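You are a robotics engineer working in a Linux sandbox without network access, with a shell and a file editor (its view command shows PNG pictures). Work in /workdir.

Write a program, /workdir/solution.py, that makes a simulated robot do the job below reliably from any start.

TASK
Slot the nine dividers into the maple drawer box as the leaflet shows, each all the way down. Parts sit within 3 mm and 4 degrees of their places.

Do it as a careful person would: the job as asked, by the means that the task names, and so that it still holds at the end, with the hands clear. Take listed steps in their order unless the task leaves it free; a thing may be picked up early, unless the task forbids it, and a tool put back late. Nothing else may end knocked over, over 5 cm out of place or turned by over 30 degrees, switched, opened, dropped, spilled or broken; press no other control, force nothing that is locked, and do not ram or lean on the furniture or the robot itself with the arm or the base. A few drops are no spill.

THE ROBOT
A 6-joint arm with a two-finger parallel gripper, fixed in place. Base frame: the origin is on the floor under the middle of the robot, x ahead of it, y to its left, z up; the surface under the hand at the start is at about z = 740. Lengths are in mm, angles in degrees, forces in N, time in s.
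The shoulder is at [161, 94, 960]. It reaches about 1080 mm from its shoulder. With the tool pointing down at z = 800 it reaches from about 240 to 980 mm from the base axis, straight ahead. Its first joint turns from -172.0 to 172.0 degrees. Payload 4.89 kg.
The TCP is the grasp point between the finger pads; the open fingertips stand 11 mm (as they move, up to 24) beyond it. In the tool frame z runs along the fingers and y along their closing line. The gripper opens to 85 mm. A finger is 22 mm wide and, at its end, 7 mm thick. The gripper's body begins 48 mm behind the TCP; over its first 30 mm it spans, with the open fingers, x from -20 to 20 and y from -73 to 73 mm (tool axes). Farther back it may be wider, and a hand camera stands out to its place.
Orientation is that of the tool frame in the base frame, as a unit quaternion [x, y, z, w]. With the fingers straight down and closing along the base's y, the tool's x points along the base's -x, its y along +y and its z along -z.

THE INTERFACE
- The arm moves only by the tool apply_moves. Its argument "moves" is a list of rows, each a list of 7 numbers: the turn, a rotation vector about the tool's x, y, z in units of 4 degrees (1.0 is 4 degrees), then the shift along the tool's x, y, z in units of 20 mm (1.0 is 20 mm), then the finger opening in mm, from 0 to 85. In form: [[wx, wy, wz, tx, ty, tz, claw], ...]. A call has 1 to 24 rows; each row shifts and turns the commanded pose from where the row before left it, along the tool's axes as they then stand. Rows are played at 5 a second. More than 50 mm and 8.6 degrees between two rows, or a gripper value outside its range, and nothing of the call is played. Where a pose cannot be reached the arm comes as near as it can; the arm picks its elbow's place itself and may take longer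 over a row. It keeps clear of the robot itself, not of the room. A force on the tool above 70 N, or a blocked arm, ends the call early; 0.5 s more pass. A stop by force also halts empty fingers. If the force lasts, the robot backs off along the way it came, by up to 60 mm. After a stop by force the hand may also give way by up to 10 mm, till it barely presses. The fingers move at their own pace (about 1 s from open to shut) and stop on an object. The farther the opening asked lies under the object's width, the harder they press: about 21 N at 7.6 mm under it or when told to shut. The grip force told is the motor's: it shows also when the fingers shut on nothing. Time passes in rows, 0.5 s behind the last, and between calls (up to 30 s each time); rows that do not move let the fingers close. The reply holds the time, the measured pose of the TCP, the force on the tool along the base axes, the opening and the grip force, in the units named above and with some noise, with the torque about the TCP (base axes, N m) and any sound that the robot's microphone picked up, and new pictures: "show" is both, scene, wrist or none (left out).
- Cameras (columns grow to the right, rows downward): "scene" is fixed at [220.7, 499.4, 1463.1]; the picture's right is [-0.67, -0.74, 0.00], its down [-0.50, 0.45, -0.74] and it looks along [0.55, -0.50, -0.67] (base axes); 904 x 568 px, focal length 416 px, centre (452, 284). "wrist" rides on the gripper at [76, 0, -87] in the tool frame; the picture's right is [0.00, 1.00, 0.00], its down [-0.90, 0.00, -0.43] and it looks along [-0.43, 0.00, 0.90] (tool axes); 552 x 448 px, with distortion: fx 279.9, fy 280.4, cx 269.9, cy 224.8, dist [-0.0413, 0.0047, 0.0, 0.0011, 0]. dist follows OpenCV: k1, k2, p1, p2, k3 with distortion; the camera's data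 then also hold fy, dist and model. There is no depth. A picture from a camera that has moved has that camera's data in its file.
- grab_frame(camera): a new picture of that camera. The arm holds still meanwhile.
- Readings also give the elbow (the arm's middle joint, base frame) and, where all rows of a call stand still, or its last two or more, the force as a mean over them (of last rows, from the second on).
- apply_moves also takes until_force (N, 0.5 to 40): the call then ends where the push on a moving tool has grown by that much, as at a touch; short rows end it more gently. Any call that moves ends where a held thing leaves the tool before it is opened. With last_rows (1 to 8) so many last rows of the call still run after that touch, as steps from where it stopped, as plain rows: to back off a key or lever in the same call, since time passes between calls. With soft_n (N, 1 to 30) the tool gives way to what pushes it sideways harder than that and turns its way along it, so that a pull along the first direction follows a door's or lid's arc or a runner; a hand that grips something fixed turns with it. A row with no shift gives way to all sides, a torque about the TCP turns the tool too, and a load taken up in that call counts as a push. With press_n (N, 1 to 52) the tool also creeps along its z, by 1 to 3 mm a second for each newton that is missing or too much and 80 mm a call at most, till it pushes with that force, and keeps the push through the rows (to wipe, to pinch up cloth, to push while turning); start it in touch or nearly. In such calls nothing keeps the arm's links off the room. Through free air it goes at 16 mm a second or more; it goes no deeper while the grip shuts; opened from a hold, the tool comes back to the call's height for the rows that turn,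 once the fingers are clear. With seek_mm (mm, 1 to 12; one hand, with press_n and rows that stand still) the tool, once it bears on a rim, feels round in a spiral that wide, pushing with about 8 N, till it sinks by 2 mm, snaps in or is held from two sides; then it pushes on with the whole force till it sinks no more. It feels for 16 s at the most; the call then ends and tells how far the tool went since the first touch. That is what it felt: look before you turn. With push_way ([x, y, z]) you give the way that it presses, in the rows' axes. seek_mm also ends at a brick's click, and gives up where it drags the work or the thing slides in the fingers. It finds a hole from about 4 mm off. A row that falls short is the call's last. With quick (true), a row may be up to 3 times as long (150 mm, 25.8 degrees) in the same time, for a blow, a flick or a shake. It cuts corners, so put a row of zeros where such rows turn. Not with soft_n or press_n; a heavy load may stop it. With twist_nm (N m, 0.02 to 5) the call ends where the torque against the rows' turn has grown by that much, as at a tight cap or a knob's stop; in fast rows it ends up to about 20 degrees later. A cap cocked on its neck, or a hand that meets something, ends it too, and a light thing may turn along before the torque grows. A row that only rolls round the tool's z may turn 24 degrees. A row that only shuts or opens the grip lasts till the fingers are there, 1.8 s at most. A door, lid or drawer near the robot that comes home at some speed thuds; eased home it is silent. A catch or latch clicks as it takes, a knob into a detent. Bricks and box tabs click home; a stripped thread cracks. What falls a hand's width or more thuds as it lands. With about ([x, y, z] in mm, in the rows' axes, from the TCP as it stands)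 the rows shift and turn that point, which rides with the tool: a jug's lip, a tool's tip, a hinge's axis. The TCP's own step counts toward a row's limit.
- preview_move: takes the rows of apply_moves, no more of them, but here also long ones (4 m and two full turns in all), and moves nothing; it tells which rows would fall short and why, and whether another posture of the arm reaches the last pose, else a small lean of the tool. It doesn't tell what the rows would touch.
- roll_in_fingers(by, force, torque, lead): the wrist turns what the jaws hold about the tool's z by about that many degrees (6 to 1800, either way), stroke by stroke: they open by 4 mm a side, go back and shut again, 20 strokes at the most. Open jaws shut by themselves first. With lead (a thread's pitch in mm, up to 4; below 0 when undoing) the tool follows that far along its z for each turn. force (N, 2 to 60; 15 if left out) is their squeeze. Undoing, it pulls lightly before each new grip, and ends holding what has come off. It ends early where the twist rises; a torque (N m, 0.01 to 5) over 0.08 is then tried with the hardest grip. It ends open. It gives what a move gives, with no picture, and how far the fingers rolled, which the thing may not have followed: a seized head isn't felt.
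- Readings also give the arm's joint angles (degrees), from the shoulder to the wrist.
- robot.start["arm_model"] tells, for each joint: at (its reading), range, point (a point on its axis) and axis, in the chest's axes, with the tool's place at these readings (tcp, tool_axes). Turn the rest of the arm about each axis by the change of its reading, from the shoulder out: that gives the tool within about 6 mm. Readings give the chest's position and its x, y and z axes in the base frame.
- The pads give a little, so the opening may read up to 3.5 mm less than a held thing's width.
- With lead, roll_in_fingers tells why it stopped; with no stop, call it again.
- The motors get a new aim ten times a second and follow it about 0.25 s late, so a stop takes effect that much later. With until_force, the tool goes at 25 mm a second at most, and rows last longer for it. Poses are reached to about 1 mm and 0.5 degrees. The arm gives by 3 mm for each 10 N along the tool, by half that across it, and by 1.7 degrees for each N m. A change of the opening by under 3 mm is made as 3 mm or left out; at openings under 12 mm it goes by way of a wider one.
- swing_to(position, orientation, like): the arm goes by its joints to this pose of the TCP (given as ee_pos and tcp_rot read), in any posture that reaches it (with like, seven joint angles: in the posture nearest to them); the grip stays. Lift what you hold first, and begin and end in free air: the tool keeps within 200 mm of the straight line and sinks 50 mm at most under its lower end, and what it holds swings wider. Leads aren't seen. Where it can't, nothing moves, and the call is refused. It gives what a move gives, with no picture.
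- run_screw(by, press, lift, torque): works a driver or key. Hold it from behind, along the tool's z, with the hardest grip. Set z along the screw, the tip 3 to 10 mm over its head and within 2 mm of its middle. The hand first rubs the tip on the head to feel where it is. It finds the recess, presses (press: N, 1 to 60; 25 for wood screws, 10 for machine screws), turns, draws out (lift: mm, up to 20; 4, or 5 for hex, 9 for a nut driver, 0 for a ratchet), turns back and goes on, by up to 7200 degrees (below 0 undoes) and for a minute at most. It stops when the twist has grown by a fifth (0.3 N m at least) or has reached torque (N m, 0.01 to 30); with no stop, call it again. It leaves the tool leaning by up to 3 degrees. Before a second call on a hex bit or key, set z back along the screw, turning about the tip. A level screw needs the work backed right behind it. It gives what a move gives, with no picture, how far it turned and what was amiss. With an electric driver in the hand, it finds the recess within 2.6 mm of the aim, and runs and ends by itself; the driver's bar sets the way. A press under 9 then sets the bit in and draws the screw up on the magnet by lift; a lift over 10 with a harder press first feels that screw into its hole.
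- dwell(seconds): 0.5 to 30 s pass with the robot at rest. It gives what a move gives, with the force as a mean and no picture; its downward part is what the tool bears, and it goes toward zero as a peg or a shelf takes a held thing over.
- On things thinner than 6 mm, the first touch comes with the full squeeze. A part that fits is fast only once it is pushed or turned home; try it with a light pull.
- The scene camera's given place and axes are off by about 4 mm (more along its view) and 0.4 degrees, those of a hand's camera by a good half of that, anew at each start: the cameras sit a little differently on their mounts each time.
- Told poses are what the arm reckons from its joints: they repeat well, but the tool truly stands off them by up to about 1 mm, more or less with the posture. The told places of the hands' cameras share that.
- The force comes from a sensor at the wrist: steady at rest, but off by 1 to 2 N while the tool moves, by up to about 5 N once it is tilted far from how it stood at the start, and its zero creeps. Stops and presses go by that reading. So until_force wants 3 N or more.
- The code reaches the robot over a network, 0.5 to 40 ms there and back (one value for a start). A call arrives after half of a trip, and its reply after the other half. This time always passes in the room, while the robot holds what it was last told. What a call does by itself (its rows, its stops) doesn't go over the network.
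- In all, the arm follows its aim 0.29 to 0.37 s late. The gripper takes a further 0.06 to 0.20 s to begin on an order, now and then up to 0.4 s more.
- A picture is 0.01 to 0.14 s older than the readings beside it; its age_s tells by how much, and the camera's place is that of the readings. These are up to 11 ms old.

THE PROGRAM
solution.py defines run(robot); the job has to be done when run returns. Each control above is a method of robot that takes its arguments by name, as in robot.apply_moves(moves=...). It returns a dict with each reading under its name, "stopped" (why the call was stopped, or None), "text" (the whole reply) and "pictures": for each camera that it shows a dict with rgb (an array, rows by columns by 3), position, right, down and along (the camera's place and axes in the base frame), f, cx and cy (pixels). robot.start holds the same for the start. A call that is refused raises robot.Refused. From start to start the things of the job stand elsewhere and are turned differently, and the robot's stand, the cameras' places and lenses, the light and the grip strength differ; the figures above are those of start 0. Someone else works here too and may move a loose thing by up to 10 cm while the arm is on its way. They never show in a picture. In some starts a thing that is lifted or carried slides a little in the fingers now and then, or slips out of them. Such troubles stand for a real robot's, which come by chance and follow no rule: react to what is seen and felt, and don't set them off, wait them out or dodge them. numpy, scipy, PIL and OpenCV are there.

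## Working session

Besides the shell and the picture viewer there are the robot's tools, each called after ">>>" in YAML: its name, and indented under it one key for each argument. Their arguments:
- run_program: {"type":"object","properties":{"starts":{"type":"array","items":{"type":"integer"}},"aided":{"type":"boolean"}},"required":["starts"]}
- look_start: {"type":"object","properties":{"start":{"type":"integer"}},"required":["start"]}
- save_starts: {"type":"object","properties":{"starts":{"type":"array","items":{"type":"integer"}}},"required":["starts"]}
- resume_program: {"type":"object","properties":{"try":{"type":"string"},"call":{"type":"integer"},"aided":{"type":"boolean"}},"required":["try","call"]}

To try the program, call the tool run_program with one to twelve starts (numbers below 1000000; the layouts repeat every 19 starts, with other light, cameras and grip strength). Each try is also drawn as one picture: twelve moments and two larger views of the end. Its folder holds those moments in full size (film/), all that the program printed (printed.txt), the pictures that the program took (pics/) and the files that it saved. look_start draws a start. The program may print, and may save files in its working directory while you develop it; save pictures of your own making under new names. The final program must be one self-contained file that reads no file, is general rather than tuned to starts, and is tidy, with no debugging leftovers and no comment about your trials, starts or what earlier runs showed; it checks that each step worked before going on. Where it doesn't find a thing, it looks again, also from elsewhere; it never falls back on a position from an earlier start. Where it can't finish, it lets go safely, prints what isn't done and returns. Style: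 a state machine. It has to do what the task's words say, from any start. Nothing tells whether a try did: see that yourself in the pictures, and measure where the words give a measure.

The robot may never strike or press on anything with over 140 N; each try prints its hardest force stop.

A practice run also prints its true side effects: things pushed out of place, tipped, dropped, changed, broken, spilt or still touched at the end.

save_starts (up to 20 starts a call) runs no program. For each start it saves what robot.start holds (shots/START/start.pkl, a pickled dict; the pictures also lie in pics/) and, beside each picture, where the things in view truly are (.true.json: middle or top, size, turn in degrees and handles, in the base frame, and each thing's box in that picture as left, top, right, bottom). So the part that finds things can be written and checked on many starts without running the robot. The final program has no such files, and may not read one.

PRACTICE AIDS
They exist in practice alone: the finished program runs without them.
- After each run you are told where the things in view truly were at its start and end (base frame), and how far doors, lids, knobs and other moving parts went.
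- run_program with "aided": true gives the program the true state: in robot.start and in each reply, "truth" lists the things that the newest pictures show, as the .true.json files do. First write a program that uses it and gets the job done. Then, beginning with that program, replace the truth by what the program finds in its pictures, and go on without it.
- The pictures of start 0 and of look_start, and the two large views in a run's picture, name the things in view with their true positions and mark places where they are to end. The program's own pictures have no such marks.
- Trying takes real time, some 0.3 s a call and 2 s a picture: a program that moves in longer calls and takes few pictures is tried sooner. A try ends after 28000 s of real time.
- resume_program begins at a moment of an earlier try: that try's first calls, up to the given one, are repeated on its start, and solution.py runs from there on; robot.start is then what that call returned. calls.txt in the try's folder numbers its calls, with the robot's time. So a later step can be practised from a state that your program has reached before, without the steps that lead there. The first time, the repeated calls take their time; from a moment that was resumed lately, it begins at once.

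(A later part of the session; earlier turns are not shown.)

```bash
cd /workdir && cat dev/parts/60_plan.py
```

```text
# --------------------------------------------------------------------------------- planning

SLIT = 16.0          # opening with which the fingers pass over a divider's faces
APPROACH = 42.0      # the hand comes to a grip from this far back along its fingers
PULL = 28.0          # a fallen divider is drawn out by so much before it is lifted
SCOOP = 32.0         # slope of the fingers that scoop a divider off a ledge
OVERHANG = 23.0      # by so much a divider's top edge juts out when it is laid on the white front
LEVELS = (RIM + 22, FRONT[1][2] + 20, FRONT[1][2] + 50)     # carrying heights over the table
HAND_LEVEL = FRONT[1][2] + 18                               # the hand travels no lower
LEAST_ROOM = 9.0     # what a plan has to leave to the joints
RACK_HEIGHT = 22.0   # only a finger that feels its way goes lower
# where down may lie for a leaning tool
CONE = np.array([ray for ray in grid((-0.9, -0.9, 1), (0.9, 0.9, 1), 0.1) if norm(ray) < 1.3])
ROBOT = Thing(Shape([((-200, -200, 0), (230, 200, 400))]), pose(Z * TABLE_Z))
# behind the drawer, where the leaflet stands and leans back
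BACKSTAGE = Shape([((197, -450, 0), (700, 450, 170)), ((250, -450, 170), (700, 450, 300))])


class Purpose(enum.Enum):
    SEAT = enum.auto()       # into its grooves
    STAND = enum.auto()      # upright, to be taken again
    LAY = enum.auto()        # flat on the white front, where fingers get under it
    DISCARD = enum.auto()    # down, to be looked for anew


@dataclass(eq=False)
class Grip:
    """The tool's pose on a held divider, and how the fingers get there."""
    cost: float
    pose: np.ndarray
    opening: float = SLIT
    span: float = THICK
    lift: float = 0.0            # a scooping hand rises by so much before it shuts
    entry: np.ndarray = None     # the tool's pose on the divider before that


@dataclass(eq=False)
class Transfer:
    """How a divider gets to a goal.  Its hold is the tool's pose on it, as last seen."""
    purpose: Purpose
    divider: Thing
    grip: Grip
    goal: np.ndarray
    level: float = LEVELS[0]

    def __post_init__(self):
        self.hold = self.grip.pose

    @property
    def pick(self):
        return self.divider.pose @ (self.grip.entry if self.grip.lift else self.grip.pose)

    def over(self, tool):
        """The tool's pose raised till the divider and the hand are at their carrying heights."""
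        held, hand = self.divider.at(tool @ inv(self.hold)), Thing(hand_shape(self.grip.opening), tool)
        return raised(tool, TABLE_Z + max(self.level - held.lowest, HAND_LEVEL - hand.lowest))


@dataclass
class Nudge:
    """The shut fingertips come down at this pose, by the depth at most, and then shift."""
    tool: np.ndarray
    force: float
    depth: float
    shift: np.ndarray


def backstage(drawer):
    return Thing(BACKSTAGE, frame(drawer[:3, 3], X, Z))


def seats(drawer, step):
    """The poses in which a divider fills the place that this step of the leaflet gives it."""
    kind, x, y, turn = LEAFLET[step]
    turns = (turn, turn + 180) if kind == "full" else (turn,)
    return [drawer.pose @ pose((x, y, FLOOR + HEIGHT / 2), Z * angle) for angle in turns]


def ledges(drawer, divider):
    """Poses on the white front for a flat divider, with its top edge jutting out."""
    (_, outer, _), (_, inner, top) = FRONT
    up = Z * np.sign(divider.pose[2, 1])
    return [drawer.pose @ frame((x, face + way * (OVERHANG - HEIGHT / 2), top + THICK / 2),
                                np.cross(up, way * Y), way * Y)
            for x in (-50, -110, 20) for way, face in ((-1, outer), (1, inner))]


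def is_upright(divider):
    return divider.pose[2, 2] > np.cos(np.radians(10))


def is_clear(thing, obstacles, margin):
    return all(thing.gap(obstacle) > margin for obstacle in obstacles)


def places_along(kind, pitch, margin=18):
    reach = min(KINDS[kind][0] / 2 - margin, 90) // pitch * pitch
    return np.arange(-reach, reach + 1, pitch)


def sight(kind, tool, eye):
    """How badly the hand camera sees a divider that the tool holds: below 1 is good.

    An end's face or a notch's root has to show from the eye, the camera's place on the tool,
    since that tells how the divider sits in the fingers.
    """
    length, notches, opens = KINDS[kind]
    marks, slant, leeway = (notches, 10, 3.5) if opens > 0 else ((-length / 2, length / 2), 20, 9)
    marks = np.array([(x, 0, HEIGHT / 2) for x in marks])
    rays = carry(tool, eye) - marks
    slants = np.degrees(np.arctan2(np.sign(tool[0, 0]) * rays[:, 0], rays[:, 2]))
    shown = np.abs(carry(inv(tool), marks)[:, 0] - 60) < 32
    return np.abs(slants[shown] - slant).min(initial=90) / leeway


def face_grips(kind, spots, leans, bites):
    """Grips on a divider's faces at these spots of its outline, each with its way inward."""
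    grips = [Grip(abs(spot[0]) / 30 + abs(lean) / 3 + (10 - bite) / 2,
                  pose(spot + inward * bite, Y * lean)
                  @ frame((0, 0, 0), side * np.cross(inward, Y), inward))
             for (spot, inward), side, lean, bite in itertools.product(spots, (1, -1), leans, bites)]
    divider = Thing(BLANKS[KINDS[kind][0]], np.eye(4))
    return [grip for grip in grips if Thing(hand_shape(SLIT), grip.pose).gap(divider) > 3]


@functools.cache
def top_grips(kind):
    """Firm grips that come over a divider's top edge."""
    _, notches, opens = KINDS[kind]
    spots = [(X * x + Z * HEIGHT / 2, -Z) for x in places_along(kind, 3)
             if opens < 0 or all(abs(x - notch) > 16 for notch in notches)]
    return face_grips(kind, spots, (0, -7, 7, -14, 14, -21, 21, -30, 30, -45, 45), (10, 5, 0))


@functools.cache
def outline_grips(kind):
    """Grips from all round a divider, also shallow ones; a long one would swing by its end."""
    end = KINDS[kind][0] / 2
    spots = [(X * x + out * HEIGHT / 2, -out) for x in places_along(kind, 10, 6) for out in (Z, -Z)]
    if not is_long(kind):
        spots += [(out * end + Z * z, -out) for z in (-20, 0, 20) for out in (X, -X)]
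    return face_grips(kind, spots, (0, -15, 15, -30, 30, -45, 45), (10, 0, -9))


@functools.cache
def edge_grips(kind):
    """Grips across a divider's width, with the very tips of the fingers."""
    tip = pose(-Z * fingertip(HEIGHT))
    return [Grip(abs(x) / 15 + abs(lean) / 2 + (HEIGHT + 10 - opening) / 2 + 1.5 ** spare,
                 pose(X * x - up * (THICK / 2 - spare - abs(lean) / 8), Z * lean)
                 @ frame((0, 0, 0), side * X, -up) @ tip, opening, HEIGHT)
            for x, up, side, lean, opening, spare in itertools.product(
                places_along(kind, 10, 6), (Y, -Y), (1, -1), (0, -8, 8, -16, 16, -30, 30),
                (HEIGHT + 10, HEIGHT + 6), (-3, 0, 2))]


def scoop_grips(divider):
    """Grips whose lower finger slopes in under the top edge of a divider that lies flat."""
    up, opening, depth = Y * np.sign(divider.pose[2, 1]), 30.0, OVERHANG + 1
    slope = np.radians(SCOOP)
    normal, ahead = up * np.cos(slope) - Z * np.sin(slope), -Z * np.cos(slope) - up * np.sin(slope)
    support = OVERHANG + FRONT[1][1] - FRONT[0][1]
    lift = (support * np.sin(slope) + 3.5 - (opening - THICK) / 2) / np.cos(slope)
    grips = []
    for x, side in itertools.product(places_along(divider.kind, 10), (1, -1)):
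        edge = X * x + Z * HEIGHT / 2
        place = edge - up * THICK / 2 + normal * (opening / 2 - 2.5)
        entry = frame(place + ahead * (depth - fingertip(opening)), side * X, ahead)
        held = frame(edge - Z * (depth - fingertip(THICK)), side * X, -Z)
        grips.append(Grip(abs(x) / 15, held, opening, THICK, lift, entry))
    return grips


class Planner:
    """Chooses grips and ways for one divider that the arm reaches and that touch nothing."""

    def __init__(self, arm, table, drawer, others, stands, mishaps):
        self.arm, self.table, self.drawer, self.others = arm, table, drawer, others
        self.stands, self.mishaps = stands, mishaps
        self.obstacles = [drawer, *others, backstage(drawer.pose), ROBOT]

    def has_room(self, tool, opening, margin=1.5, floor=0):
        hand = Thing(hand_shape(opening), tool)
        return hand.lowest > self.drawer.pose[2, 3] + floor and is_clear(hand, self.obstacles, margin)

    def mishaps_at(self, tool):
        return sum(norm(tool[:3, 3] - spot) < 20 for spot in self.mishaps)

    def risk(self, tool, opening):
        """What speaks against a grip here: earlier mishaps, and fingertips down among the racks."""
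        low = max(0, TABLE_Z + RACK_HEIGHT - Thing(hand_shape(opening), tool).lowest)
        tips = np.array([(x, y, 1) for x in (-1, 1) for y in (-1, 1)])
        tips = carry(tool, tips * (11, opening / 2 + 8, fingertip(opening)))
        return 6 * self.mishaps_at(tool) + low * (0.125 + np.mean(self.table.margin(tips) == 0))

    def ways_out(self, divider):
        """Ways along which the divider may come free, the clearest first."""
        def merit(way):
            drawn = [divider.at(pose(way * far) @ divider.pose) for far in (6, 15, PULL)]
            gaps = [thing.gap(other) for thing in drawn for other in (self.drawer, *self.others)]
            return min(*gaps, 0) + way[2]

        axes = [axis * np.sign(axis[2]) for axis in divider.pose[:3, :3].T]
        return sorted([Z, *(axis for axis in axes if 0.3 < axis[2] < 0.99)], key=merit)[::-1]

    def is_open(self, transfer, tool, way=Z):
        """Whether the hand can come to this pose, and the divider be taken that way from there."""
        grip, back = transfer.grip, tool @ pose(-Z * APPROACH)
        drawn = [pose(shift) @ tool
                 for shift in (way * 8, way * PULL, way * PULL + Z * 22, way * PULL + Z * 47)]
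        hands = tool, (tool + back) / 2, *drawn[1:]
        return (all(self.has_room(hand, grip.opening) for hand in hands)
                and self.has_room(back, grip.opening, floor=RACK_HEIGHT)
                and min(self.arm.room(tool), self.arm.room(back) + 6) > LEAST_ROOM
                and all(is_clear(transfer.divider.at(hand @ inv(transfer.hold)), self.others, -2.5)
                        for hand in drawn[1 if grip.lift else 0:]))

    def course(self, transfer, start, end, margin=14):
        """A twist and bend with which the divider is carried between these poses, or None."""
        for course in self.arm.courses(start, end):
            if all(is_clear(transfer.divider.at(tool @ inv(transfer.hold)), self.obstacles, margin)
                   and self.has_room(tool, transfer.grip.opening, margin - 8)
                   for tool in route(start, end, np.linspace(0, 1, 16), *course)):
                return course
        return None

    def options(self, purpose, divider, grips, goals):
        """Transfers in which the tool points down enough, with their costs, the cheapest first."""
        options = []
        for grip in grips:
            pick = Transfer(purpose, divider, grip, divider.pose).pick
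            if pick[2, 2] < -0.45:
                cost = grip.cost + self.risk(pick, grip.opening) + pick[0, 0] / 2
                for rank, goal in enumerate(goals(grip)):
                    place = goal @ grip.pose
                    if place[2, 2] < -0.45:
                        options.append((cost + rank / 4 + place[0, 0],
                                        Transfer(purpose, divider, grip, goal)))
        return sorted(options, key=lambda option: option[0])

    def best(self, purpose, divider, grips, goals):
        """The cheapest transfer with one of the grips to one of the goals for that grip, or None."""
        least, chosen, pickable = np.inf, None, {}
        way = self.ways_out(divider)[0]
        for cost, transfer in self.options(purpose, divider, grips, goals):
            if cost >= least:
                break
            ends = transfer.pick, transfer.goal @ transfer.hold
            if transfer.grip not in pickable:
                pickable[transfer.grip] = self.is_open(transfer, ends[0], way)
            if not (pickable[transfer.grip] and self.is_open(transfer, ends[1])):
                continue
            for level in LEVELS:
                transfer.level = level
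                start, end = map(transfer.over, ends)
                room = min(self.arm.room(tool) for tool in (start, end, *ends))
                total = cost + max(0, 20 - room) / 3
                if room < LEAST_ROOM or total >= least:
                    break
                if self.course(transfer, start, end):
                    least, chosen = total, transfer
                    break
        return chosen

    def seating(self, divider, step):
        """The transfer of an upright divider into its grooves, with the grip in plain view."""
        eye, grips, goals = self.arm.camera[:3, 3], [], seats(self.drawer, step)
        for grip in top_grips(divider.kind):
            blur = sight(divider.kind, grip.pose, eye)
            if blur < 1.6:
                grips.append(Grip(grip.cost + 3 * blur * max(blur, 1), grip.pose))
        return self.best(Purpose.SEAT, divider, grips, lambda _: goals)

    def bare_spots(self, divider):
        """A few poses on the table that have room all round for the divider to lie."""
        spots = self.table.spots(2 * divider.shape.high[0], 60)
        spots = (spot for spot in spots if is_clear(divider.at(spot), self.obstacles, 60))
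        return list(itertools.islice(spots, 3))

    def vacancies(self, divider):
        """Poses in which the divider can stand: in a rack where its like stood, or on its own."""
        slots = [frame(stand.pose[:3, 3], stand.pose[:3, 0], Z) for stand in self.stands
                 if KINDS[stand.kind][0] == KINDS[divider.kind][0]]
        poses = [slot for slot in slots if is_clear(divider.at(slot), self.others, 12)]
        poses = sorted(poses, key=lambda slot: norm(slot[:3, 3]))[:2]
        poses += [raised(spot, HEIGHT / 2) for spot in self.bare_spots(divider)[:2]]
        return [place @ pose(turn=Z * turn) for place in poses for turn in (0, 180)]

    def dumps(self, divider, grip, spots):
        """Poses on these spots in which the grip holds the divider as flat as it can."""
        downs = unit(CONE @ grip.pose[:3, :3].T)
        heights = np.abs(downs) @ divider.shape.high
        resting = raised(inv(frame((0, 0, 0), X, -downs[heights.argmin()])), heights.min())
        return [spot @ pose(turn=Z * turn) @ resting for spot in spots for turn in (0, 180)]

    def righting(self, divider, step):
        """The next transfer by which a divider comes to stand where it can be taken for seating."""
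        vacancies, kind = self.vacancies(divider), divider.kind
        stands = [goal for goal in vacancies if self.seating(divider.at(goal), step)] or vacancies

        def scooping(flat):
            return self.best(Purpose.STAND, flat, scoop_grips(flat), lambda _: stands)

        transfer = self.best(Purpose.STAND, divider, outline_grips(kind), lambda _: stands)
        if abs(divider.pose[2, 1]) > 0.45:
            transfer = transfer or scooping(divider)
        if abs(divider.pose[2, 1]) > 0.45 and not transfer:
            lays = [ledge for ledge in ledges(self.drawer, divider) if scooping(divider.at(ledge))]
            transfer = self.best(Purpose.LAY, divider, edge_grips(kind), lambda _: lays)
        rim = [self.drawer.pose @ pose((-45, y, RIM)) for y in (0, -90, 90)]
        spots = rim if is_long(kind) else self.bare_spots(divider)
        return transfer or self.best(Purpose.DISCARD, divider, outline_grips(kind),
                                     lambda grip: self.dumps(divider, grip, spots))

    def nudge(self, spots, force, depth, shift):
        """A nudge at the first of these spots where the hand has room for it, or None."""
        for spot, lean, turn in itertools.product(spots, (0, 12, 24), (180, 90, -90, 0, 135, -135)):
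            tool = (pose(spot, unit(np.cross(spot, Z)) * lean) @ pose(turn=Z * turn)
                    @ frame(Z * (fingertip(0) + lean / 6), X, -Z))
            hands = [pose(step) @ tool for step in (Z * 80, Z * 0, Z * (3 - depth), shift)]
            if self.mishaps_at(tool) < 2 and all(
                    self.has_room(hand, 0, 0) and self.arm.room(hand) > 3 for hand in hands):
                return Nudge(tool, force, depth, shift)
        return None

    def pressing(self, divider, steps):
        """The nudge that presses home a divider which sticks in its grooves, if it does."""
        for seat in itertools.chain(*(seats(self.drawer, step) for step in steps)):
            misses = corner_misses(divider, seat)
            if misses[:, :2].max() < 5 and misses[:, 2].max() < HEIGHT and is_upright(divider):
                end = divider.shape.high[0] * np.sign(divider.pose[2, 0])
                shares = (0.5, 0.3, 0.1, 0.7) if np.ptp(misses[:, 2]) > 3 else (0, 0.2, -0.2, 0.4)
                for spot in face_points(divider, end * np.array(shares), HEIGHT / 2):
                    depth = spot[2] - (seat[2, 3] + HEIGHT / 2) + 4
                    if nudge := self.nudge([spot], 15, depth, Z * 0):
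                        return nudge
        return None

    def dragging(self, divider):
        """The nudge that steepens a divider which lies as a ramp, or draws a flat one into the open."""
        def helps(shift):
            way = [divider.at(pose(shift * share) @ divider.pose) for share in (0.3, 0.6, 0.85, 1)]
            beyond = way[-1].pose[:3, 3] + np.outer(np.arange(40, 300, 10), unit(shift))
            return (self.table.margin(beyond).max() > 20
                    and all(is_clear(moved, self.obstacles, -2.5) for moved in way)
                    and any(self.is_open(transfer, transfer.pick) for _, transfer in self.options(
                        Purpose.LAY, way[2], edge_grips(divider.kind), lambda _: [divider.pose])))

        along, normal = (axis * np.sign(axis[2]) for axis in divider.pose[:3, :2].T)
        xs = divider.shape.high[0] * np.array([0, -0.25, 0.25, 0, 0, -0.75, 0.75])
        spots = face_points(divider, xs, np.array([0, 0, 0, -14, 14, 0, 0]))
        shifts = filter(helps, (pose(turn=Z * turn)[:3, 0] * far
                                for far in (25, 45, 70) for turn in 45 * CHANCE.permutation(8)))
        if along[2] > 0.4:
            shifts = [22 * unit(along * (1, 1, 0))]
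        nudges = (self.nudge(spots + normal * THICK / 2, 4, 4, shift) for shift in shifts)
        return next(filter(None, nudges), None) if normal[2] > 0.5 else None
```

```bash
cd /workdir && cat dev/parts/40_dividers.py
```

```text
def has_a_say(view, points, things):
    """Which points the view shows with none of the known dividers in the line of sight."""
    say = view.shows(points, [thing for thing in things if not thing.kind])
    for thing in things:
        if thing.kind:
            cover = Thing(COVERS[KINDS[thing.kind][0]], thing.pose)
            say[say] = np.isinf(cover.first_hit(view.eye, points[say] - view.eye))
    return say


def red_points(points, views, things, slack):
    """The points that look red from all sides, within a slack of so many pixels."""
    votes = np.zeros(len(points), int)
    for view in views:
        index = np.flatnonzero(has_a_say(view, points, things))
        redness = ndimage.maximum_filter(cv2.blur(view.redness, (2, 2)), 2 * slack + 1)
        seen = view.sample(redness, view.project(points[index]) + 0.5)
        votes[index] += seen > RED
        plain = index[seen < PLAIN]
        points, votes = np.delete(points, plain, 0), np.delete(votes, plain)
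    return points[votes >= 3]


def red_lumps(views, drawer, known):
    """Clouds of points, largest first, in which dividers lie that are not known yet."""
    points = drawer.pose[:3, 3] + grid((-405, -675, 5.5), (225, 675, 158.5), 9)
    points = red_points(points, views, [drawer, *known], 4)
    points = (points[:, None] + grid([-3] * 3, [3] * 3, 3)).reshape(-1, 3)
    points = red_points(points, views, [drawer, *known], 1)
    if not len(points):
        return []
    cells = tuple(np.int32((points - points.min(0)) / 6 + 0.1).T)
    filled = np.zeros(np.max(cells, 1) + 1, bool)
    filled[cells] = True
    labels = ndimage.label(filled, np.ones((3, 3, 3)))[0][cells]
    sizes = np.bincount(labels)
    return [points[labels == label] for label in np.argsort(-sizes) if sizes[label] > 150]


def slabs(lump):
    """Poses and lengths of flat plates in the cloud, the clearest first."""
    some = lump[CHANCE.permutation(len(lump))[:2500]]
    a, b, c = some[CHANCE.integers(len(some), size=(3, 900))]
    normals = unit(np.cross(b - a, np.vstack([(c - a)[:600], np.tile(Z, (300, 1))])))
    normals[:30] = Z
    gaps = np.abs(normals @ some.T - (normals * a).sum(1, keepdims=True))
    inside = gaps < 4
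    merit = inside.sum(1) - 0.7 * ((gaps > 5) & (gaps < 9)).sum(1)
    merit[norm(normals, axis=1) < 0.5] = -1e9
    for _ in range(3):
        best = np.argmax(merit)
        points = lump[np.abs((lump - a[best]) @ normals[best]) < 4.5]
        if merit[best] < -1e6 or len(points) < 100:
            return
        merit[(inside & inside[best]).sum(1) > 0.5 * inside.sum(1)] = -1e9
        middle = points.mean(0)
        axes = np.linalg.svd(points - middle, full_matrices=False)[2]
        flat = np.int32(((points - middle) @ axes[:2].T + 1000) / 3)
        filled = np.zeros(flat.max(0) + 1, np.uint8)
        filled[tuple(flat.T)] = 1
        labels = ndimage.label(cv2.morphologyEx(filled, cv2.MORPH_CLOSE, np.ones((5, 5))))[0]
        labels = labels[tuple(flat.T)]
        points = points[labels == np.bincount(labels).argmax()]
        centre, sizes, angle = cv2.minAreaRect(np.float32((points - middle) @ axes[:2].T))
        angle = np.radians(angle + (90 if sizes[1] > sizes[0] else 0))
        along = np.cos(angle) * axes[0] + np.sin(angle) * axes[1]
        yield frame(middle + centre @ axes[:2], along, np.cross(along, axes[2])), sorted(sizes)


def guesses_by_slabs(lump, lengths):
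    """Groups of blank dividers that may fill the plates in the cloud."""
    for place, (wide, long) in slabs(lump):
        if abs(place[2, 1]) < 0.2:
            level = np.cross(place[:3, 0], place[:3, 1] * (1, 1, 0))
            place = frame(place[:3, 3], place[:3, 0], level)
        for length in sorted(lengths, key=lambda length: abs(np.log(length / long)))[:2]:
            if 0.55 < length / long < 1.9:
                along, across = abs(length - long) / 2, abs(HEIGHT - wide) / 2
                yield [Thing(BLANKS[length], place @ pose((x, 0, z)))
                       for x in ((0,) if along < 10 else (-along, along))
                       for z in ((0,) if across < 5 else (-across, 0, across))]


def sight_lines(lump, views, things):
    """Lines of sight past the cloud: start, way, free length, and their worth if covered."""
    lines = []
    for view in views:
        points = CHANCE.normal(CHANCE.choice(lump, 300), 14)
        points = points[view.shows(points, things)]
        ways, redness = unit(points - view.eye), view.sample(view.redness, view.project(points))
        free = np.min([(view.eye[2] - TABLE_Z) / np.maximum(-ways[:, 2], 1e-6),
                       *(thing.first_hit(view.eye, ways) for thing in things)], 0)
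        worth = ((redness > RED) & has_a_say(view, points, things)) - 2 * (redness < PLAIN)
        starts = np.broadcast_to(view.eye, ways.shape)
        lines.append(np.column_stack([starts, ways, free, worth])[worth != 0])
    return np.float32(CHANCE.permutation(np.vstack(lines))[:1200])


def silhouette(blank, lump, lines):
    """The most that the blank can cover of red lines of sight but not of plain ones, and how."""
    starts, ways, free, worth = np.split(lines, [3, 6, 7], 1)
    places, turns = CHANCE.choice(lump, 1500), Rotation.from_quat(CHANCE.normal(size=(1500, 4)))
    for spread in (16, 12, 9, 6, 4, 3, 2, 1, 0):
        enter, leave = 0, free
        for axes, half in zip(np.float32(turns.as_matrix().T), np.float32(blank.high)):
            rates = 1 / (ways @ axes + 1e-9)
            middle = (np.float32(places.T * axes).sum(0) - starts @ axes) * rates
            enter = np.maximum(enter, middle - half * np.abs(rates))
            leave = np.minimum(leave, middle + half * np.abs(rates))
        scores = worth[:, 0] @ (enter < leave)
        best = np.argsort(-scores)[:2 * spread + 4]
        parents = np.r_[best, CHANCE.choice(best, 600)]
        steps = CHANCE.normal(0, spread, (len(parents), 6)) * CHANCE.random((len(parents), 1))
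        steps[:len(best)] = 0
        places = places[parents] + steps[:, :3]
        turns = turns[parents] * Rotation.from_rotvec(steps[:, 3:] / blank.high[[2, 0, 0]])
    return scores.max(), Thing(blank, pose(places[0], turns[0].as_rotvec(degrees=True)))


def guesses_by_silhouettes(lump, lengths, views, others):
    """Blank dividers that may cause the cloud, also where it does not have their shape."""
    lines = sight_lines(lump, views, others)
    guesses = [silhouette(BLANKS[length], lump, lines) for length in lengths * 2]
    guesses.sort(key=lambda entry: -entry[0])
    return [[guess] for score, guess in guesses[:3] if score > 10]


def face_points(thing, xs, zs):
    return carry(thing.pose, np.stack(np.broadcast_arrays(xs, 0.0, zs), -1))


def plain_shares(thing, xs, views, others, counts):
    """For each view that counts at these stretches of the divider's plane, how much is not red."""
    points = face_points(thing, np.array(xs)[:, None], np.linspace(-25, 25, 9)).reshape(-1, 3)
    shares = []
    for view in views:
        shown = counts(view, points, others)
        if shown.mean() > 0.2:
            shares.append(np.mean(view.sample(view.redness, view.project(points[shown])) < PLAIN))
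    return shares


def is_red(thing, xs, views, others, counts=has_a_say):
    """Whether the views show red wood at these stretches of the divider's face."""
    shares = plain_shares(thing, xs, views, others, counts)
    return len(shares) > 1 and np.percentile(shares, 70) < 0.3


def is_whole(thing, views, others):
    """Whether the views show red wood up to both ends of the divider, and none beyond them."""
    def is_plain(xs):
        shares = plain_shares(thing, xs, views, others, has_a_say)
        return len(shares) < 2 or np.percentile(shares, 88) > 0.6

    end = thing.shape.high[0]
    beyond = [(end + 4, end + 7), (end + 13, end + 16)] if 2 * end < max(BLANKS) else []
    return all(is_red(thing, way * np.linspace(0, end - 3, 16), views, others)
               and is_red(thing, way * np.array([end - 6, end - 3]), views, others, View.shows)
               and all(is_plain(way * np.array(xs)) for xs in beyond) for way in (-1, 1))


def has_place(divider, drawer, *others):
    """Whether the divider keeps out of the table, the drawer and the other dividers."""
    inner = (divider.shape.high - 6) * (1, 0, 1)
    points = carry(divider.pose, grid(-inner, inner, 8))
    return (points[:, 2].min() > TABLE_Z and np.mean(drawer.distance(points) == 0) < 0.05
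            and all(np.mean(other.distance(points) < 1) < 0.25 for other in others))


def read_notches(blank, views, others):
    """The divider of this outline, by where its notches are, and how sure that is."""
    length = 2 * blank.shape.high[0]

    def contrast(x, z):
        points = face_points(blank, x + np.array([0, -1.5, 1.5, -8, 8])[:, None],
                             z * np.linspace(3, 11, 5))
        marks = []
        for view in views:
            ray = unit(carry(inv(blank.pose), view.eye) - X * x)
            shown = view.shows(points.reshape(-1, 3), others).reshape(5, 5).all(0)
            if abs(ray[1]) > 0.25 and abs(ray[0]) < 1.2 * abs(ray[1]) and shown.sum() > 1:
                colours = view.tints(view.sample(view.colours, view.project(points[:, shown])))
                apart = norm(colours[:3, None] - colours[3:], axis=-1).min(1).max(0)
                marks.append(np.median(apart))
        return np.mean(sorted(marks)[-2:]) if marks else np.nan

    readings = []
    for kind, (size, notches, opens) in KINDS.items():
        for flip in FLIPS[:2] if kind == "full" else FLIPS:
            if size == length:
                places = {(flip[0, 0] * notch, flip[2, 2] * opens) for notch in notches}
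                readings.append((Thing(SHAPES[kind], blank.pose @ flip, kind), places))
    marks = {place: contrast(*place) for place in set().union(*(places for _, places in readings))}
    evidence = {place: np.nan_to_num(np.clip(mark / 0.25 - 1, -1, 1)) for place, mark in marks.items()}
    scores = np.array([sum(evidence[place] for place in places) for _, places in readings])
    second, first = np.argsort(scores)[-2:]
    return readings[first][0], scores[first] - scores[second]


def settle(blank, views, others):
    """How well the blank divider meets the edges in the views at best, and where."""
    swing = 250 / blank.shape.high[0]
    blank = search(blank, views, (10, 5, 7, 7, swing, swing), 12, others, by_outline=True)
    blank = fit(blank, views, (5, 5, 5, 5, 3, 3), others, (3, 3, 2))
    return support(blank, views, others), blank


def explain(lump, views, others, lengths, thorough, least):
    """A divider of one of these lengths in the cloud, if any, and how sure its way round is."""
    views = [view for view in views if view.shows(lump[::10], others[:1]).mean() > 0.15]
    for blanks in (guesses_by_silhouettes(lump, lengths, views, others) if thorough and views
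                   else guesses_by_slabs(lump, lengths)):
        tries = [settle(blank, views, others) for blank in blanks]
        tries.append(settle(max(tries, key=lambda entry: entry[0])[1], views, others))
        share, blank = max(tries, key=lambda entry: entry[0])
        face = np.linspace(-0.95, 0.95, 32) * blank.shape.high[0]
        trace("guess", thorough, share, 2 * blank.shape.high[0], offset(others[0].pose, blank.pose), is_whole(blank, views, others), is_red(blank, face, views, others), has_place(blank, *others), len(lengths)) #dev
        if has_place(blank, *others) and (
                share > least and is_whole(blank, views, others)
                or share > 0.72 and len(lengths) == 1 and is_red(blank, face, views, others)):
            divider, sureness = read_notches(blank, views, others)
            return {fit(divider, views, (2, 2, 2, 2, 1, 1), others, (2, 2)): sureness}
    return {}


def missing_lengths(dividers):
    needed = collections.Counter(KINDS[kind][0] for kind, *_ in LEAFLET)
    return list(needed - collections.Counter(KINDS[divider.kind][0] for divider in dividers))


def find_dividers(views, drawer, known):
    """Dividers besides the known ones, each with its sureness, and the red lumps left over."""
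    attempts = (False, 0.62), (True, 0.62), (False, 0.55), (True, 0.55)
    found, tried = {}, collections.Counter()
    while missing_lengths([*known, *found]):
        lumps = red_lumps(views, drawer, [*known, *found])[:8]
        attempt = min((tried[len(lump)] for lump in lumps), default=len(attempts))
        if attempt == len(attempts):
            return found, lumps
        for lump in lumps:
            if tried[len(lump)] == attempt:
                tried[len(lump)] += 1
                others, lengths = [drawer, *known, *found], missing_lengths([*known, *found])
                found |= explain(lump, views, others, lengths, *attempts[attempt])
    return found, []


def matches(divider, view, others=(), width=0.7):
    """How well a view from above meets the divider's long edges, and its ends and notches."""
    scan = view.scan(divider, 1 + 1.5 * width, others)
    hits = scan.found * np.exp(-(scan.misses / width) ** 2)
    slopes = np.abs(scan.slopes @ divider.pose[:3, :3])
    ends = slopes[:, 0] > slopes[:, 1] + 0.05
    return hits[~ends].sum() / max((~ends).sum(), 20), hits[ends].sum() / max(ends.sum(), 6)


def relocate(divider, view, others):
    """The divider where this close view shows it, a few mm off at most, or None."""
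    steep = divider.pose[2, :3] ** 2
    leeway = np.r_[3 - 2.6 * steep, 0.25 + 0.75 * steep]
    starts = divider, search(divider, [view], np.r_[4 * (1 - steep), 0.8 * steep], 12, others)
    still, moved = (fit(start, [view], leeway, others, expected=divider.pose) for start in starts)
    gain = sum(matches(moved, view, others)) - sum(matches(still, view, others))
    seen = moved if gain > 0.1 else still
    sides, ends = matches(seen, view, others)
    trace("locate", offset(divider.pose, seen.pose), sides, ends, gain) #dev
    return seen if sides > 0.45 and ends > 0.2 else None


def corner_misses(divider, goal):
    """How far the divider's two lower corners are from their places, in the goal's axes."""
    corners = divider.shape.high * np.array([(-1, 0, -1), (1, 0, -1)])
    return np.abs(carry(inv(goal) @ divider.pose, corners) - corners)


def see_seated(divider, views, others):
    """The divider as the views show it in its seat, or None if it is not there."""
    seen = fit(divider, views, (2, 2, 3, 1, 1, 1), others)
    trace("seated", divider.kind, corner_misses(seen, divider.pose).ravel(), support(seen, views, others)) #dev
    near = corner_misses(seen, divider.pose).max() < 4
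    return seen if near and support(seen, views, others) > 0.5 else None


def see_held(expected, view, tool):
    """The divider between the fingers, where it may have slid or swung, and how well it matches."""
    pads = tool @ pose(Z * 7)
    view.uncover(carry(tool, [(-17, -6, -10), (-17, 6, -10), (-52, 6, -10), (-52, -6, -10)]))

    def score(divider, width=0.35):
        sides, ends = matches(divider, view, (), width)
        return sides + ends / 4

    def merit(divider, width=0.35):
        slide = offset(pads, divider.pose @ inv(expected.pose) @ pads)
        return score(divider, width) - 0.004 / width * norm(slide)

    def refine(start, shift, swing):
        return fit(start, [view], (shift, 2, shift, 0.2, swing, 0.3), reaches=(4, 3, 2, 2, 2))

    still = refine(expected, 1.5, 0.4)
    starts = [still.at(pads @ pose((x, 0, z), Y * swing) @ inv(pads) @ still.pose)
              for x in (-3, 0, 3) for z in (-2, 1, 4, 7) for swing in np.arange(-13.5, 14, 1.5)]
    starts.sort(key=lambda start: -merit(start, 2.0))
    moved = max((refine(start, 10, 10) for start in starts[:14]), key=merit)
    seen = moved if merit(moved) > merit(still) + 0.06 else still
    return seen, score(seen)


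class Table:
    """Where the views show bare table round the drawer."""

    PITCH, SIZE = 5, np.array([600, 1400, 0])

    def __init__(self, views, drawer, dividers):
        self.corner = drawer.pose[:3, 3] - (400, 700, 0)
        points = self.corner + grid((0, 0, 0), self.SIZE, self.PITCH)
        bare = seen = 0
        for view in views:
            shown = view.shows(points, [drawer, *dividers])
            red, shade, blue = view.tints(view.sample(view.colours, view.project(points))).T
            bare += shown & (np.abs(shade) < 0.3) & (np.abs(red - blue + shade / 2) < 0.09)
            seen += shown
        shares = ((seen > 1) * bare / np.maximum(seen, 1)).reshape(self.SIZE[:2] // self.PITCH + 1)
        bare = ndimage.uniform_filter(shares, 3, mode="constant") > 0.4
        self.margins = self.PITCH * ndimage.distance_transform_edt(np.pad(bare, 1))[1:-1, 1:-1]

    def margin(self, points):
        """How far the table is bare round each of these points."""
        return ndimage.map_coordinates(self.margins, (points - self.corner)[:, :2].T / self.PITCH,
                                       order=0)

    def spots(self, length, margin):
        """Poses along which the table is bare to this margin, the nearest to the robot first."""
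        line = grid(-X * length / 2, X * length / 2, 20)
        points = sorted(self.corner + grid((0, 0, 0), self.SIZE, 30), key=norm)
        spots = (pose(point, Z * turn) for point in points for turn in (0, 90))
        return (spot for spot in spots if self.margin(carry(spot, line)).min() > margin)
```

```bash
cd /workdir && cat dev/parts/50_arm.py dev/parts/20_view.py dev/parts/30_drawer.py
```

```text
# ----------------------------------------------------------------------------------- moving

def wrapped(angle):
    return (angle + 180) % 360 - 180


def twist_of(start, end):
    """The shortest turn about the upright between two poses."""
    quaternion = Rotation.from_matrix((end @ inv(start))[:3, :3]).as_quat()
    return wrapped(np.degrees(2 * np.arctan2(quaternion[2], quaternion[3])))


def route(start, end, shares, twist, bend=0):
    """Poses at these shares of a way that turns by the twist and bends towards the robot."""
    lean = turn_of(pose(turn=-Z * twist) @ end @ inv(start))
    inward = -unit((start + end)[:3, 3] * (1, 1, 0))
    way = []
    for share in shares:
        step = pose(turn=Z * twist * share) @ pose(turn=lean * share) @ start
        step[:3, 3] = (start + (end - start) * share)[:3, 3] + inward * bend * np.sin(np.pi * share)
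        way.append(step)
    return way


class Kinematics:
    """The arm's joints, from the model that the robot gives at its start."""

    STRETCH = 0.032      # reach left, in mm for each square degree that the elbow is bent
    WRIST_HEIGHT = 170   # the wrist joints stay this far over the table

    def __init__(self, start):
        model = start["arm_model"]
        chest = pose(start["chest position"])
        chest[:3, :3] = np.transpose(start["chest axes"])
        used = norm(model["axis"], axis=1) > 0.5
        self.at, self.limits = np.array(model["at"])[used], np.array(model["range"])[used]
        self.points = carry(chest, model["point"])[used]
        self.axes = unit(np.array(model["axis"])[used] @ chest[:3, :3].T)
        x, _, z = np.array(model["tool_axes"])
        self.tool = chest @ frame(model["tcp"], x, z)

    def forward(self, angles):
        """The tool's pose, the joints' places, and how the tool moves with each joint."""
        moved, points, axes = np.eye(4), [], []
        for point, axis, angle in zip(self.points, self.axes, angles - self.at):
            points.append(carry(moved, point))
            axes.append(moved[:3, :3] @ axis)
            joint = pose(turn=axis * angle)
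            joint[:3, 3] = point - joint[:3, :3] @ point
            moved = moved @ joint
        tool, points = moved @ self.tool, np.array(points)
        return tool, points, np.hstack([np.radians(np.cross(axes, tool[:3, 3] - points)), axes]).T

    def solve(self, target):
        """The joint angles that come nearest to the pose, and the room that they leave.

        That room, in degrees or mm, is the least of what is left to a joint's end, to a
        straight elbow or wrist, and from the wrist down to the things on the table.
        """
        bearings = [np.arctan2(*(p[:3, 3] - self.points[0])[1::-1]) for p in (self.tool, target)]
        swing = np.degrees(bearings[1] - bearings[0])
        angles = self.at + (swing, 0, 0, 0, 0, swing - twist_of(self.tool, target))
        for _ in range(16):
            angles[2], angles[5] = max(angles[2], 4), wrapped(angles[5])
            tool, points, rates = self.forward(angles)
            miss = np.r_[target[:3, 3] - tool[:3, 3], turn_of(target @ inv(tool))]
            if np.abs(miss).max() < 0.3:
                return angles, min(*(angles - self.limits[:, 0]), *(self.limits[:, 1] - angles),
                                   self.STRETCH * angles[2] ** 2, 72 - abs(angles[4] - self.at[4]),
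                                   points[3:5, 2].min() - TABLE_Z - self.WRIST_HEIGHT)
            step = np.linalg.solve(rates.T @ rates + 1e-4 * np.eye(6), rates.T @ miss)
            angles = angles + step * min(1, 30 / np.abs(step).max())
        return angles, -np.inf


class Arm:
    """The robot, moved by poses.  Rows count from the commanded pose, which is kept as aim."""

    def __init__(self, robot):
        self.robot = robot
        self.kinematics = Kinematics(robot.start)
        self.opening = robot.start["grip_width"]
        self.mount = np.zeros(6)
        self.camera_readings = []
        self.note(robot.start)
        self.aim = self.pose

    def note(self, reply):
        self.reply = reply
        turn = Rotation.from_quat(reply["tcp_rot"]).as_rotvec(degrees=True)
        self.pose = pose(reply["ee_pos"], turn)
        self.width = reply["grip_width"]
        self.force = np.array(reply.get("mean force", reply["ft_force"])) #dev
        self.halted = bool(reply.get("stopped")) or "out of reach" in reply.get("text", "")
        picture = reply.get("pictures", {}).get("wrist")
        if picture:
            self.camera_readings.append(offset(self.pose, told_pose(picture)))

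    @property
    def camera(self):
        """The hand camera's pose on the tool."""
        return nudged(nudged(np.eye(4), np.mean(self.camera_readings, 0)), self.mount)

    def room(self, target):
        return self.kinematics.solve(target)[1]

    def courses(self, start, end):
        """Twists and bends of the ways from start to end that the joints can follow."""
        change = self.kinematics.solve(end)[0] - self.kinematics.solve(start)[0]
        twist = twist_of(start, end)
        twist += 360 * round((change[0] - change[5] - twist) / 360)
        for bend in (0, 60, 130):
            way = route(start, end, np.linspace(0.05, 0.95, 10), twist, bend)
            if all(self.room(tool) > 1 for tool in way):
                yield twist, bend

    def play(self, way, look=False, **guard):
        """Go through these poses, one a row; tells whether the arm got to the last."""
        for first in range(0, len(way), 24):
            poses = [self.aim, *way[first:first + 24]]
            steps = [offset(a, b) for a, b in zip(poses, poses[1:])]
            if look and first + 24 >= len(way):
                guard["show"] = "wrist"
            rows = [[*step[3:] / 4, *step[:3] / 20, self.opening] for step in steps]
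            self.note(self.robot.apply_moves(moves=np.array(rows).tolist(), **guard))
            if self.halted:
                self.aim = self.pose
                return False
            self.aim = nudged(poses[-1], 0.2 * np.clip(offset(poses[-1], self.pose), -2, 2))
        return True

    def go(self, target, course=None, pace=44.0, look=False, **guard):
        """Move to the pose, by at most pace mm a row; tells whether the arm got there."""
        course = course or (twist_of(self.aim, target), 0)
        sketch = route(self.aim, target, np.linspace(0, 1, 17), *course)
        steps = np.array([offset(a, b) for a, b in zip(sketch, sketch[1:])])
        shift, turn = norm(steps.reshape(16, 2, 3), axis=2).max(0)
        rows = 16 * max(shift / pace, turn / 7.5)
        ease = 0 if guard else 0.4
        shares = np.linspace(0, 1, int(rows * (1 + ease)) + 2)
        shares -= ease * np.sin(2 * np.pi * shares) / (2 * np.pi)
        return self.play(route(self.aim, target, [*shares[1:], 1, 1], *course), look, **guard)

    def travel(self, target, opening):
        """Go far with the empty hand and take a picture; tells whether the arm got there."""
        self.opening = opening
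        course = next(self.courses(self.aim, target), None)
        return course is not None and self.go(target, course, look=True)

    def rest(self, opening=None, rows=3, look=False):
        """Stand still, while the fingers go to the opening."""
        self.opening = self.opening if opening is None else opening
        return self.play([self.aim] * rows, look)

    def view(self):
        """What the hand camera shows now."""
        if self.halted or "wrist" not in self.reply.get("pictures", {}):
            self.rest(rows=2, look=True)
        view = View(self.reply["pictures"]["wrist"], self.width)
        view.pose = nudged(view.told, self.mount)
        return view

    def viewpoint(self, eye, target, side, keep_out):
        """A tool pose that shows the target from as near to the eye as the hand can get."""
        home = self.kinematics.points[0] * (1, 1, 0) + Z * eye[2] + unit(eye * (1, 1, 0)) * 520
        for share in np.linspace(0, 1, 16):
            place = eye + (home - eye) * share
            tool = frame(place, side, unit(target - place) + 0.1 * side)
            tool = tool @ pose(-self.camera[:3, 3])
            if self.room(tool) > 5 and Thing(hand_shape(0), tool).gap(keep_out) > 0:
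                return tool
        return None


# ----------------------------------------------------------------------------------- seeing

RED = 0.07      # what is this much redder than the table is a divider's wood
PLAIN = 0.04    # what is less red than this is none
STEP = 0.25     # pixels between the readings across an edge


def told_pose(picture):
    return frame(picture["position"], picture["right"], np.array(picture["along"]))


class View:
    """One picture with its camera.  The opening is given for pictures of the hand camera."""

    def __init__(self, picture, opening=None):
        self.pose = self.told = told_pose(picture)
        self.focal = np.array([picture["f"], picture.get("fy", picture["f"])])
        self.centre = np.array([picture["cx"], picture["cy"]])
        self.dist = np.array(picture.get("dist", np.zeros(5)), float)
        rgb = np.asarray(picture["rgb"], np.float32)
        self.size = np.array(rgb.shape[1::-1])
        self.colours = cv2.GaussianBlur(rgb, (0, 0), 0.7)
        self.free = self.beside_fingers(opening)
        green = self.colours[..., 1]
        bright = self.free & (green >= np.median(green[self.free]))
        self.table = np.median(self.colours[bright], axis=0)
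        self.redness = self.tints(self.colours) @ np.float32([1, -1.335, 0.38])
        self.redness -= np.percentile(self.redness[bright], 40)

    def tints(self, colours):
        """Colours as logarithms, relative to the table's colour."""
        return np.log((colours + 8) / (self.table + 8))

    def beside_fingers(self, opening):
        """The mask of what the gripper leaves free."""
        free = np.zeros(self.size[::-1], np.uint8)
        free[3:-3, 3:-3] = 1
        if opening is not None:
            wide, gap = 35 + 1.15 * opening, 2 + 1.15 * opening
            half = np.array([(gap, 12), (wide, 12), (wide + 12, 70), (wide + 70, 72),
                             (300, 165), (300, 240), (0, 240), (0, 160), (gap * 0.8, 160)])
            if opening < 12:
                half = np.vstack([half[:-3], [(0, 240), (0, 12)]])
            for side in (-1, 1):
                cv2.fillPoly(free, [np.int32(self.centre + half * (side, 1))], 0)
        return free > 0

    def uncover(self, corners):
        """Count what shows between these points as free of the gripper."""
        outline = np.int32(self.project(corners))
        self.free = cv2.fillPoly(np.uint8(self.free), [outline], 1) > 0

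    @property
    def eye(self):
        return self.pose[:3, 3]

    def project(self, points):
        local = (points - self.eye) @ self.pose[:3, :3]
        depth = np.maximum(local[..., 2], 0.3 * norm(local, axis=-1) + 1e-6)
        x, y = local[..., 0] / depth, local[..., 1] / depth
        k1, k2, p1, p2, k3 = self.dist
        r = x * x + y * y
        scale = 1 + r * (k1 + r * (k2 + r * k3))
        bent = np.stack([x * scale + 2 * p1 * x * y + p2 * (r + 2 * x * x),
                         y * scale + 2 * p2 * x * y + p1 * (r + 2 * y * y)], -1)
        return np.where(local[..., 2:] > 0, bent * self.focal + self.centre, -1e3)

    def sample(self, image, pixels, method=cv2.INTER_LINEAR):
        """The image's values at these pixels, given as an array of any shape."""
        flat = pixels.reshape(-1, 2).astype(np.float32)
        padded = np.zeros((len(flat) // 1024 + 1, 1024, 2), np.float32)
        padded.reshape(-1, 2)[:len(flat)] = flat
        values = cv2.remap(image.astype(np.float32, copy=False), padded, None, method)
        values = values.reshape(-1, *image.shape[2:])[:len(flat)]
        return values.reshape(pixels.shape[:-1] + image.shape[2:])

    def shows(self, points, things=()):
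        """Which points are in the picture, and hidden neither by the gripper nor by things."""
        shown = self.sample(self.free, self.project(points), cv2.INTER_NEAREST) > 0
        for thing in things:
            rays = points[shown] - self.eye
            shown[shown] = thing.first_hit(self.eye, rays) > 1 - 1.5 / norm(rays, axis=-1)
        return shown

    def scan(self, thing, reach, others=(), by_outline=False):
        """Read the picture across the thing's edges, up to reach pixels to either side."""
        shape, axes = thing.shape, thing.pose[:3, :3]
        points, tangents = carry(thing.pose, shape.points), shape.tangents @ axes.T
        normals, rays = shape.normals @ axes.T, self.eye - points
        square = unit(rays - tangents * (rays * tangents).sum(1, keepdims=True))
        facing = np.einsum("nkj,nj->nk", normals, square)
        spread = facing * shape.widths * self.focal[0] / norm(rays, axis=1)[:, None]
        outline = (spread.max(1) > 0) & (spread.min(1) <= 0)
        usable = outline if by_outline else outline | (spread.min(1) > 3.5)
        usable = usable & (np.abs((unit(rays) * tangents).sum(1)) < 0.992)
        usable[usable] = self.shows(points[usable], [thing, *others])
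        points, tangents, normals = points[usable], tangents[usable], normals[usable]

        pixels = self.project(points)
        along = unit(self.project(points + 0.1 * tangents) - pixels)
        across = along[:, ::-1] * (-1, 1)
        slopes = np.stack([((self.project(points + 0.1 * axis) - pixels) * across).sum(1) / 0.1
                           for axis in (X, Y, Z)], 1)
        outward = np.where((slopes * normals.sum(1)).sum(1) < 0, -1, 1)[:, None]
        steps = np.arange(-reach - 0.75, reach + 0.76, STEP)
        line = pixels[:, None] + steps[:, None] * (across * outward)[:, None]
        image = np.clip(self.redness, 0, 2 * RED) if by_outline else self.colours
        profile = sum(self.sample(image, line + side * along[:, None], cv2.INTER_CUBIC)
                      for side in (-0.8, 0, 0.8)) / 3
        change = profile[:, 4:] - profile[:, :-4]
        strength = -change * 200 if by_outline else norm(change, axis=2)
        return Scan(points, slopes * outward, strength, reach)


class Scan:
    """Edge points in a view, how a shift moves each across its edge, and the edges near it."""

    def __init__(self, points, slopes, strength, reach):
        self.points, self.slopes = points, slopes
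        before, middle, after = strength[:, :-2], strength[:, 1:-1], strength[:, 2:]
        self.peaks = middle * ((middle >= before) & (middle >= after) & (middle > 3.5))
        steps = np.linspace(-reach, reach, middle.shape[1])
        best = np.argmax(self.peaks * np.exp(-0.5 * (steps / reach) ** 2), 1)
        at = np.arange(len(points)), best
        bend = np.minimum(before[at] - 2 * middle[at] + after[at], -1e-6)
        self.misses = steps[best] + STEP * np.clip(0.5 * (before[at] - after[at]) / bend, -1, 1)
        self.found = self.peaks[at] > 0

    def levers(self, moved):
        """How a shift and turn of this pose moves points that ride on it across their edges."""
        slopes = self.slopes @ moved[:3, :3]
        arms = carry(inv(moved), self.points)
        return np.hstack([slopes, np.radians(np.cross(arms, slopes))])


def vote(rows, peaks, spread):
    """The step, within the spread, that brings the most points onto edges."""
    if not len(rows):
        return np.zeros(len(spread))
    chosen = CHANCE.permutation(len(rows))[:300]
    rows, peaks = np.float32(rows[chosen] / STEP), np.minimum(peaks[chosen], 14)
    starts, last = np.arange(len(rows)) * peaks.shape[1], peaks.shape[1] - 1
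    best = np.zeros((1, len(spread)))
    for share, blur, count in ((1, 1.5, 12000), (0.25, 1.0, 4000), (0.08, 0.6, 2000)):
        gains = ndimage.gaussian_filter1d(peaks, blur / STEP, axis=1, mode="constant")
        gains[:, [0, -1]] = 0
        tries = best[CHANCE.integers(len(best), size=count)]
        tries = np.vstack([best, tries + CHANCE.uniform(-share, share, tries.shape) * spread])
        columns = np.clip(np.float32(tries) @ rows.T + (last + 1) / 2, 0, last).astype(np.int32)
        best = tries[np.argsort(-gains.ravel()[columns + starts].sum(1))[:12]]
    return best[0]


def solve(rows, misses, drift, leeway, scale):
    """The step that best takes up the misses, ignoring outliers, within the leeway."""
    step = np.zeros(len(leeway))
    firmness = 1 / np.square(leeway)
    for width in scale * np.array([3, 2, 1, 1, 1]):
        weighted = rows.T / (1 + ((misses - rows @ step) / width) ** 2)
        step = np.linalg.solve(weighted @ rows + np.diag(firmness),
                               weighted @ misses - firmness * drift)
    return step


def search(thing, views, spread, reach, others=(), by_outline=False):
    """The thing, moved by up to the spread to where its edges roughly meet those in the views."""
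    scans = [view.scan(thing, reach, others, by_outline) for view in views]
    step = vote(np.vstack([scan.levers(thing.pose) for scan in scans]),
                np.vstack([scan.peaks for scan in scans]), np.array(spread, float))
    return thing.at(nudged(thing.pose, step))


def fit(thing, views, leeway, others=(), reaches=(3, 2, 2), expected=None):
    """The thing, moved so that its edges lie exactly on those in the views."""
    expected = thing.pose if expected is None else expected
    for reach in reaches:
        scans = [view.scan(thing, reach, others) for view in views]
        step = solve(np.vstack([scan.levers(thing.pose)[scan.found] for scan in scans]),
                     np.concatenate([scan.misses[scan.found] for scan in scans]),
                     offset(expected, thing.pose), np.array(leeway, float), reach / 5)
        thing = thing.at(nudged(thing.pose, step))
    return thing


def support(thing, views, others=()):
    """The share of the thing's edge points in view that lie on an edge."""
    scans = [view.scan(thing, 2, others) for view in views]
    hits = np.concatenate([scan.found & (np.abs(scan.misses) < 0.8) for scan in scans])
    return hits.sum() / max(len(hits), 20)


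def guess_drawer(views):
    """Rough poses of the drawer, best first: a yellow well with a rim and a white front."""
    pitch, corner = 4.0, np.array([150.0, -900.0, 0.0])
    ground = grid(corner, (1350, 900, 0), pitch).reshape(301, 451, 3)

    def from_above(height, read):
        total = weight = 0
        for view in views:
            pixels = view.project(ground + Z * (TABLE_Z + height))
            seen = ndimage.minimum_filter(view.sample(view.free, pixels), 3)
            total, weight = total + read(view, pixels) * seen[..., None], weight + seen[..., None]
        return np.float32(total / np.maximum(weight, 1))

    def yellow(view, pixels):
        tints = view.tints(view.sample(view.colours, pixels))
        return np.clip(tints @ (-10, 20, -10), -1, 1)[..., None]

    def lines(view, pixels):
        dx, dy = np.gradient(view.tints(view.sample(view.colours, pixels)), axis=(0, 1))
        tensor = np.stack([(dx * dx - dy * dy).sum(2), (2 * dx * dy).sum(2)], -1)
        return tensor / (norm(tensor, axis=2, keepdims=True) + 0.003)

    well, front = from_above(RIM / 2, yellow)[..., 0], from_above(FRONT[1][2], yellow)[..., 0]
    rim = cv2.GaussianBlur(from_above(RIM, lines), (0, 0), 1.0)
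    window = grid((-300, -300, 0), (300, 300, 0), pitch).reshape(151, 151, 3)
    found = []
    for yaw in range(-180, 180, 3):
        x, y, _ = np.moveaxis(carry(pose(turn=-Z * yaw), window), -1, 0)
        out_x, out_y = np.abs(x) - INSIDE[0], np.abs(y) - INSIDE[1]
        out = np.maximum(out_x, out_y)
        band = (out > -3) & (out < WALL + 3)
        edge = band * np.where(out_x > out_y, 1.0, -1.0) / band.sum()
        inside, white = out < 0, (np.abs(x) < FRONT[1][0]) & (np.abs(y + 242) < 9)
        twice = np.radians(2 * yaw)
        terms = ((well, inside / inside.sum()), (front, -0.5 * white / white.sum()),
                 (rim @ np.float32([np.cos(twice), np.sin(twice)]), 2 * edge))
        score = sum(cv2.filter2D(image, -1, np.float32(kernel), borderType=cv2.BORDER_CONSTANT)
                    for image, kernel in terms)
        at = np.unravel_index(np.argmax(score), score.shape)
        found.append((score[at], pose(ground[at] + Z * TABLE_Z, Z * yaw)))
    guesses = []
    for score, guess in sorted(found, key=lambda entry: -entry[0]):
        if all(norm(offset(guess, other) * (1, 1, 1, 0, 0, 4)) > 80 for other in guesses):
            guesses.append(guess)
    return guesses[:3]


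def find_drawer(views):
    """The drawer as these views of the hand camera show it, or None."""
    def settled(guess):
        drawer = search(Thing(DRAWER, guess), views, (18, 18, 12, 0, 0, 2.5), 24)
        drawer = fit(drawer, views, (10, 10, 10, 0.2, 0.2, 3), reaches=(4, 3, 2, 2))
        return support(drawer, views), drawer.pose

    found = [settled(guess) for guess in guess_drawer(views)]
    best = max(found, key=lambda entry: entry[0])[1]
    found += [settled(best), settled(best @ pose(turn=Z * 180))]
    share, best = max(found, key=lambda entry: entry[0])
    return Thing(DRAWER, best) if share > 0.6 else None


def calibrate(drawer, views, mount):
    """The drawer, and the shift and turn by which the hand camera is off its told place.

    The drawer was fitted to the first view, so while the camera's shift is searched for, it
    follows that view's camera.
    """
    first = views[0].told[:3, :3]
    scans = [view.scan(drawer, 16) for view in views]
    rows = np.vstack([scan.slopes @ (first - view.told[:3, :3]) for scan, view in zip(scans, views)])
    shift = vote(rows, np.vstack([scan.peaks for scan in scans]), np.full(3, 10.0))
    mount = mount + np.r_[shift, 0, 0, 0]
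    level = frame(drawer.pose[:3, 3] + first @ shift, drawer.pose[:3, 0], Z)
    drawer = Thing(DRAWER, level)
    leeway = np.array([10, 10, 10, 0.005, 0.005, 3, 2, 2, 4, 0.3, 0.3, 0.3])
    for reach in (5, 4, 3, 3, 2, 2):
        rows, misses = [], []
        for view in views:
            view.pose = nudged(view.told, mount)
            scan = view.scan(drawer, reach)
            rows.append(np.hstack([scan.levers(drawer.pose), -scan.levers(view.pose)])[scan.found])
            misses.append(scan.misses[scan.found])
        step = solve(np.vstack(rows), np.concatenate(misses),
                     np.r_[offset(level, drawer.pose), mount], leeway, reach / 4)
        drawer.pose, mount = nudged(drawer.pose, step[:6]), mount + step[6:]
    for view in views:
        view.pose = nudged(view.told, mount)
    return drawer, mount


def register(view, drawer, others):
    """Take out the arm's small error at this posture, by the drawer's edges in the view."""
    first = view.pose
    for reach in (4, 3, 2, 2):
        scan = view.scan(drawer, reach, others)
        step = solve(-scan.levers(view.pose)[scan.found], scan.misses[scan.found],
                     offset(first, view.pose), np.array([0.7] * 3 + [0.06] * 3), reach / 5)
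        view.pose = nudged(view.pose, step)
```

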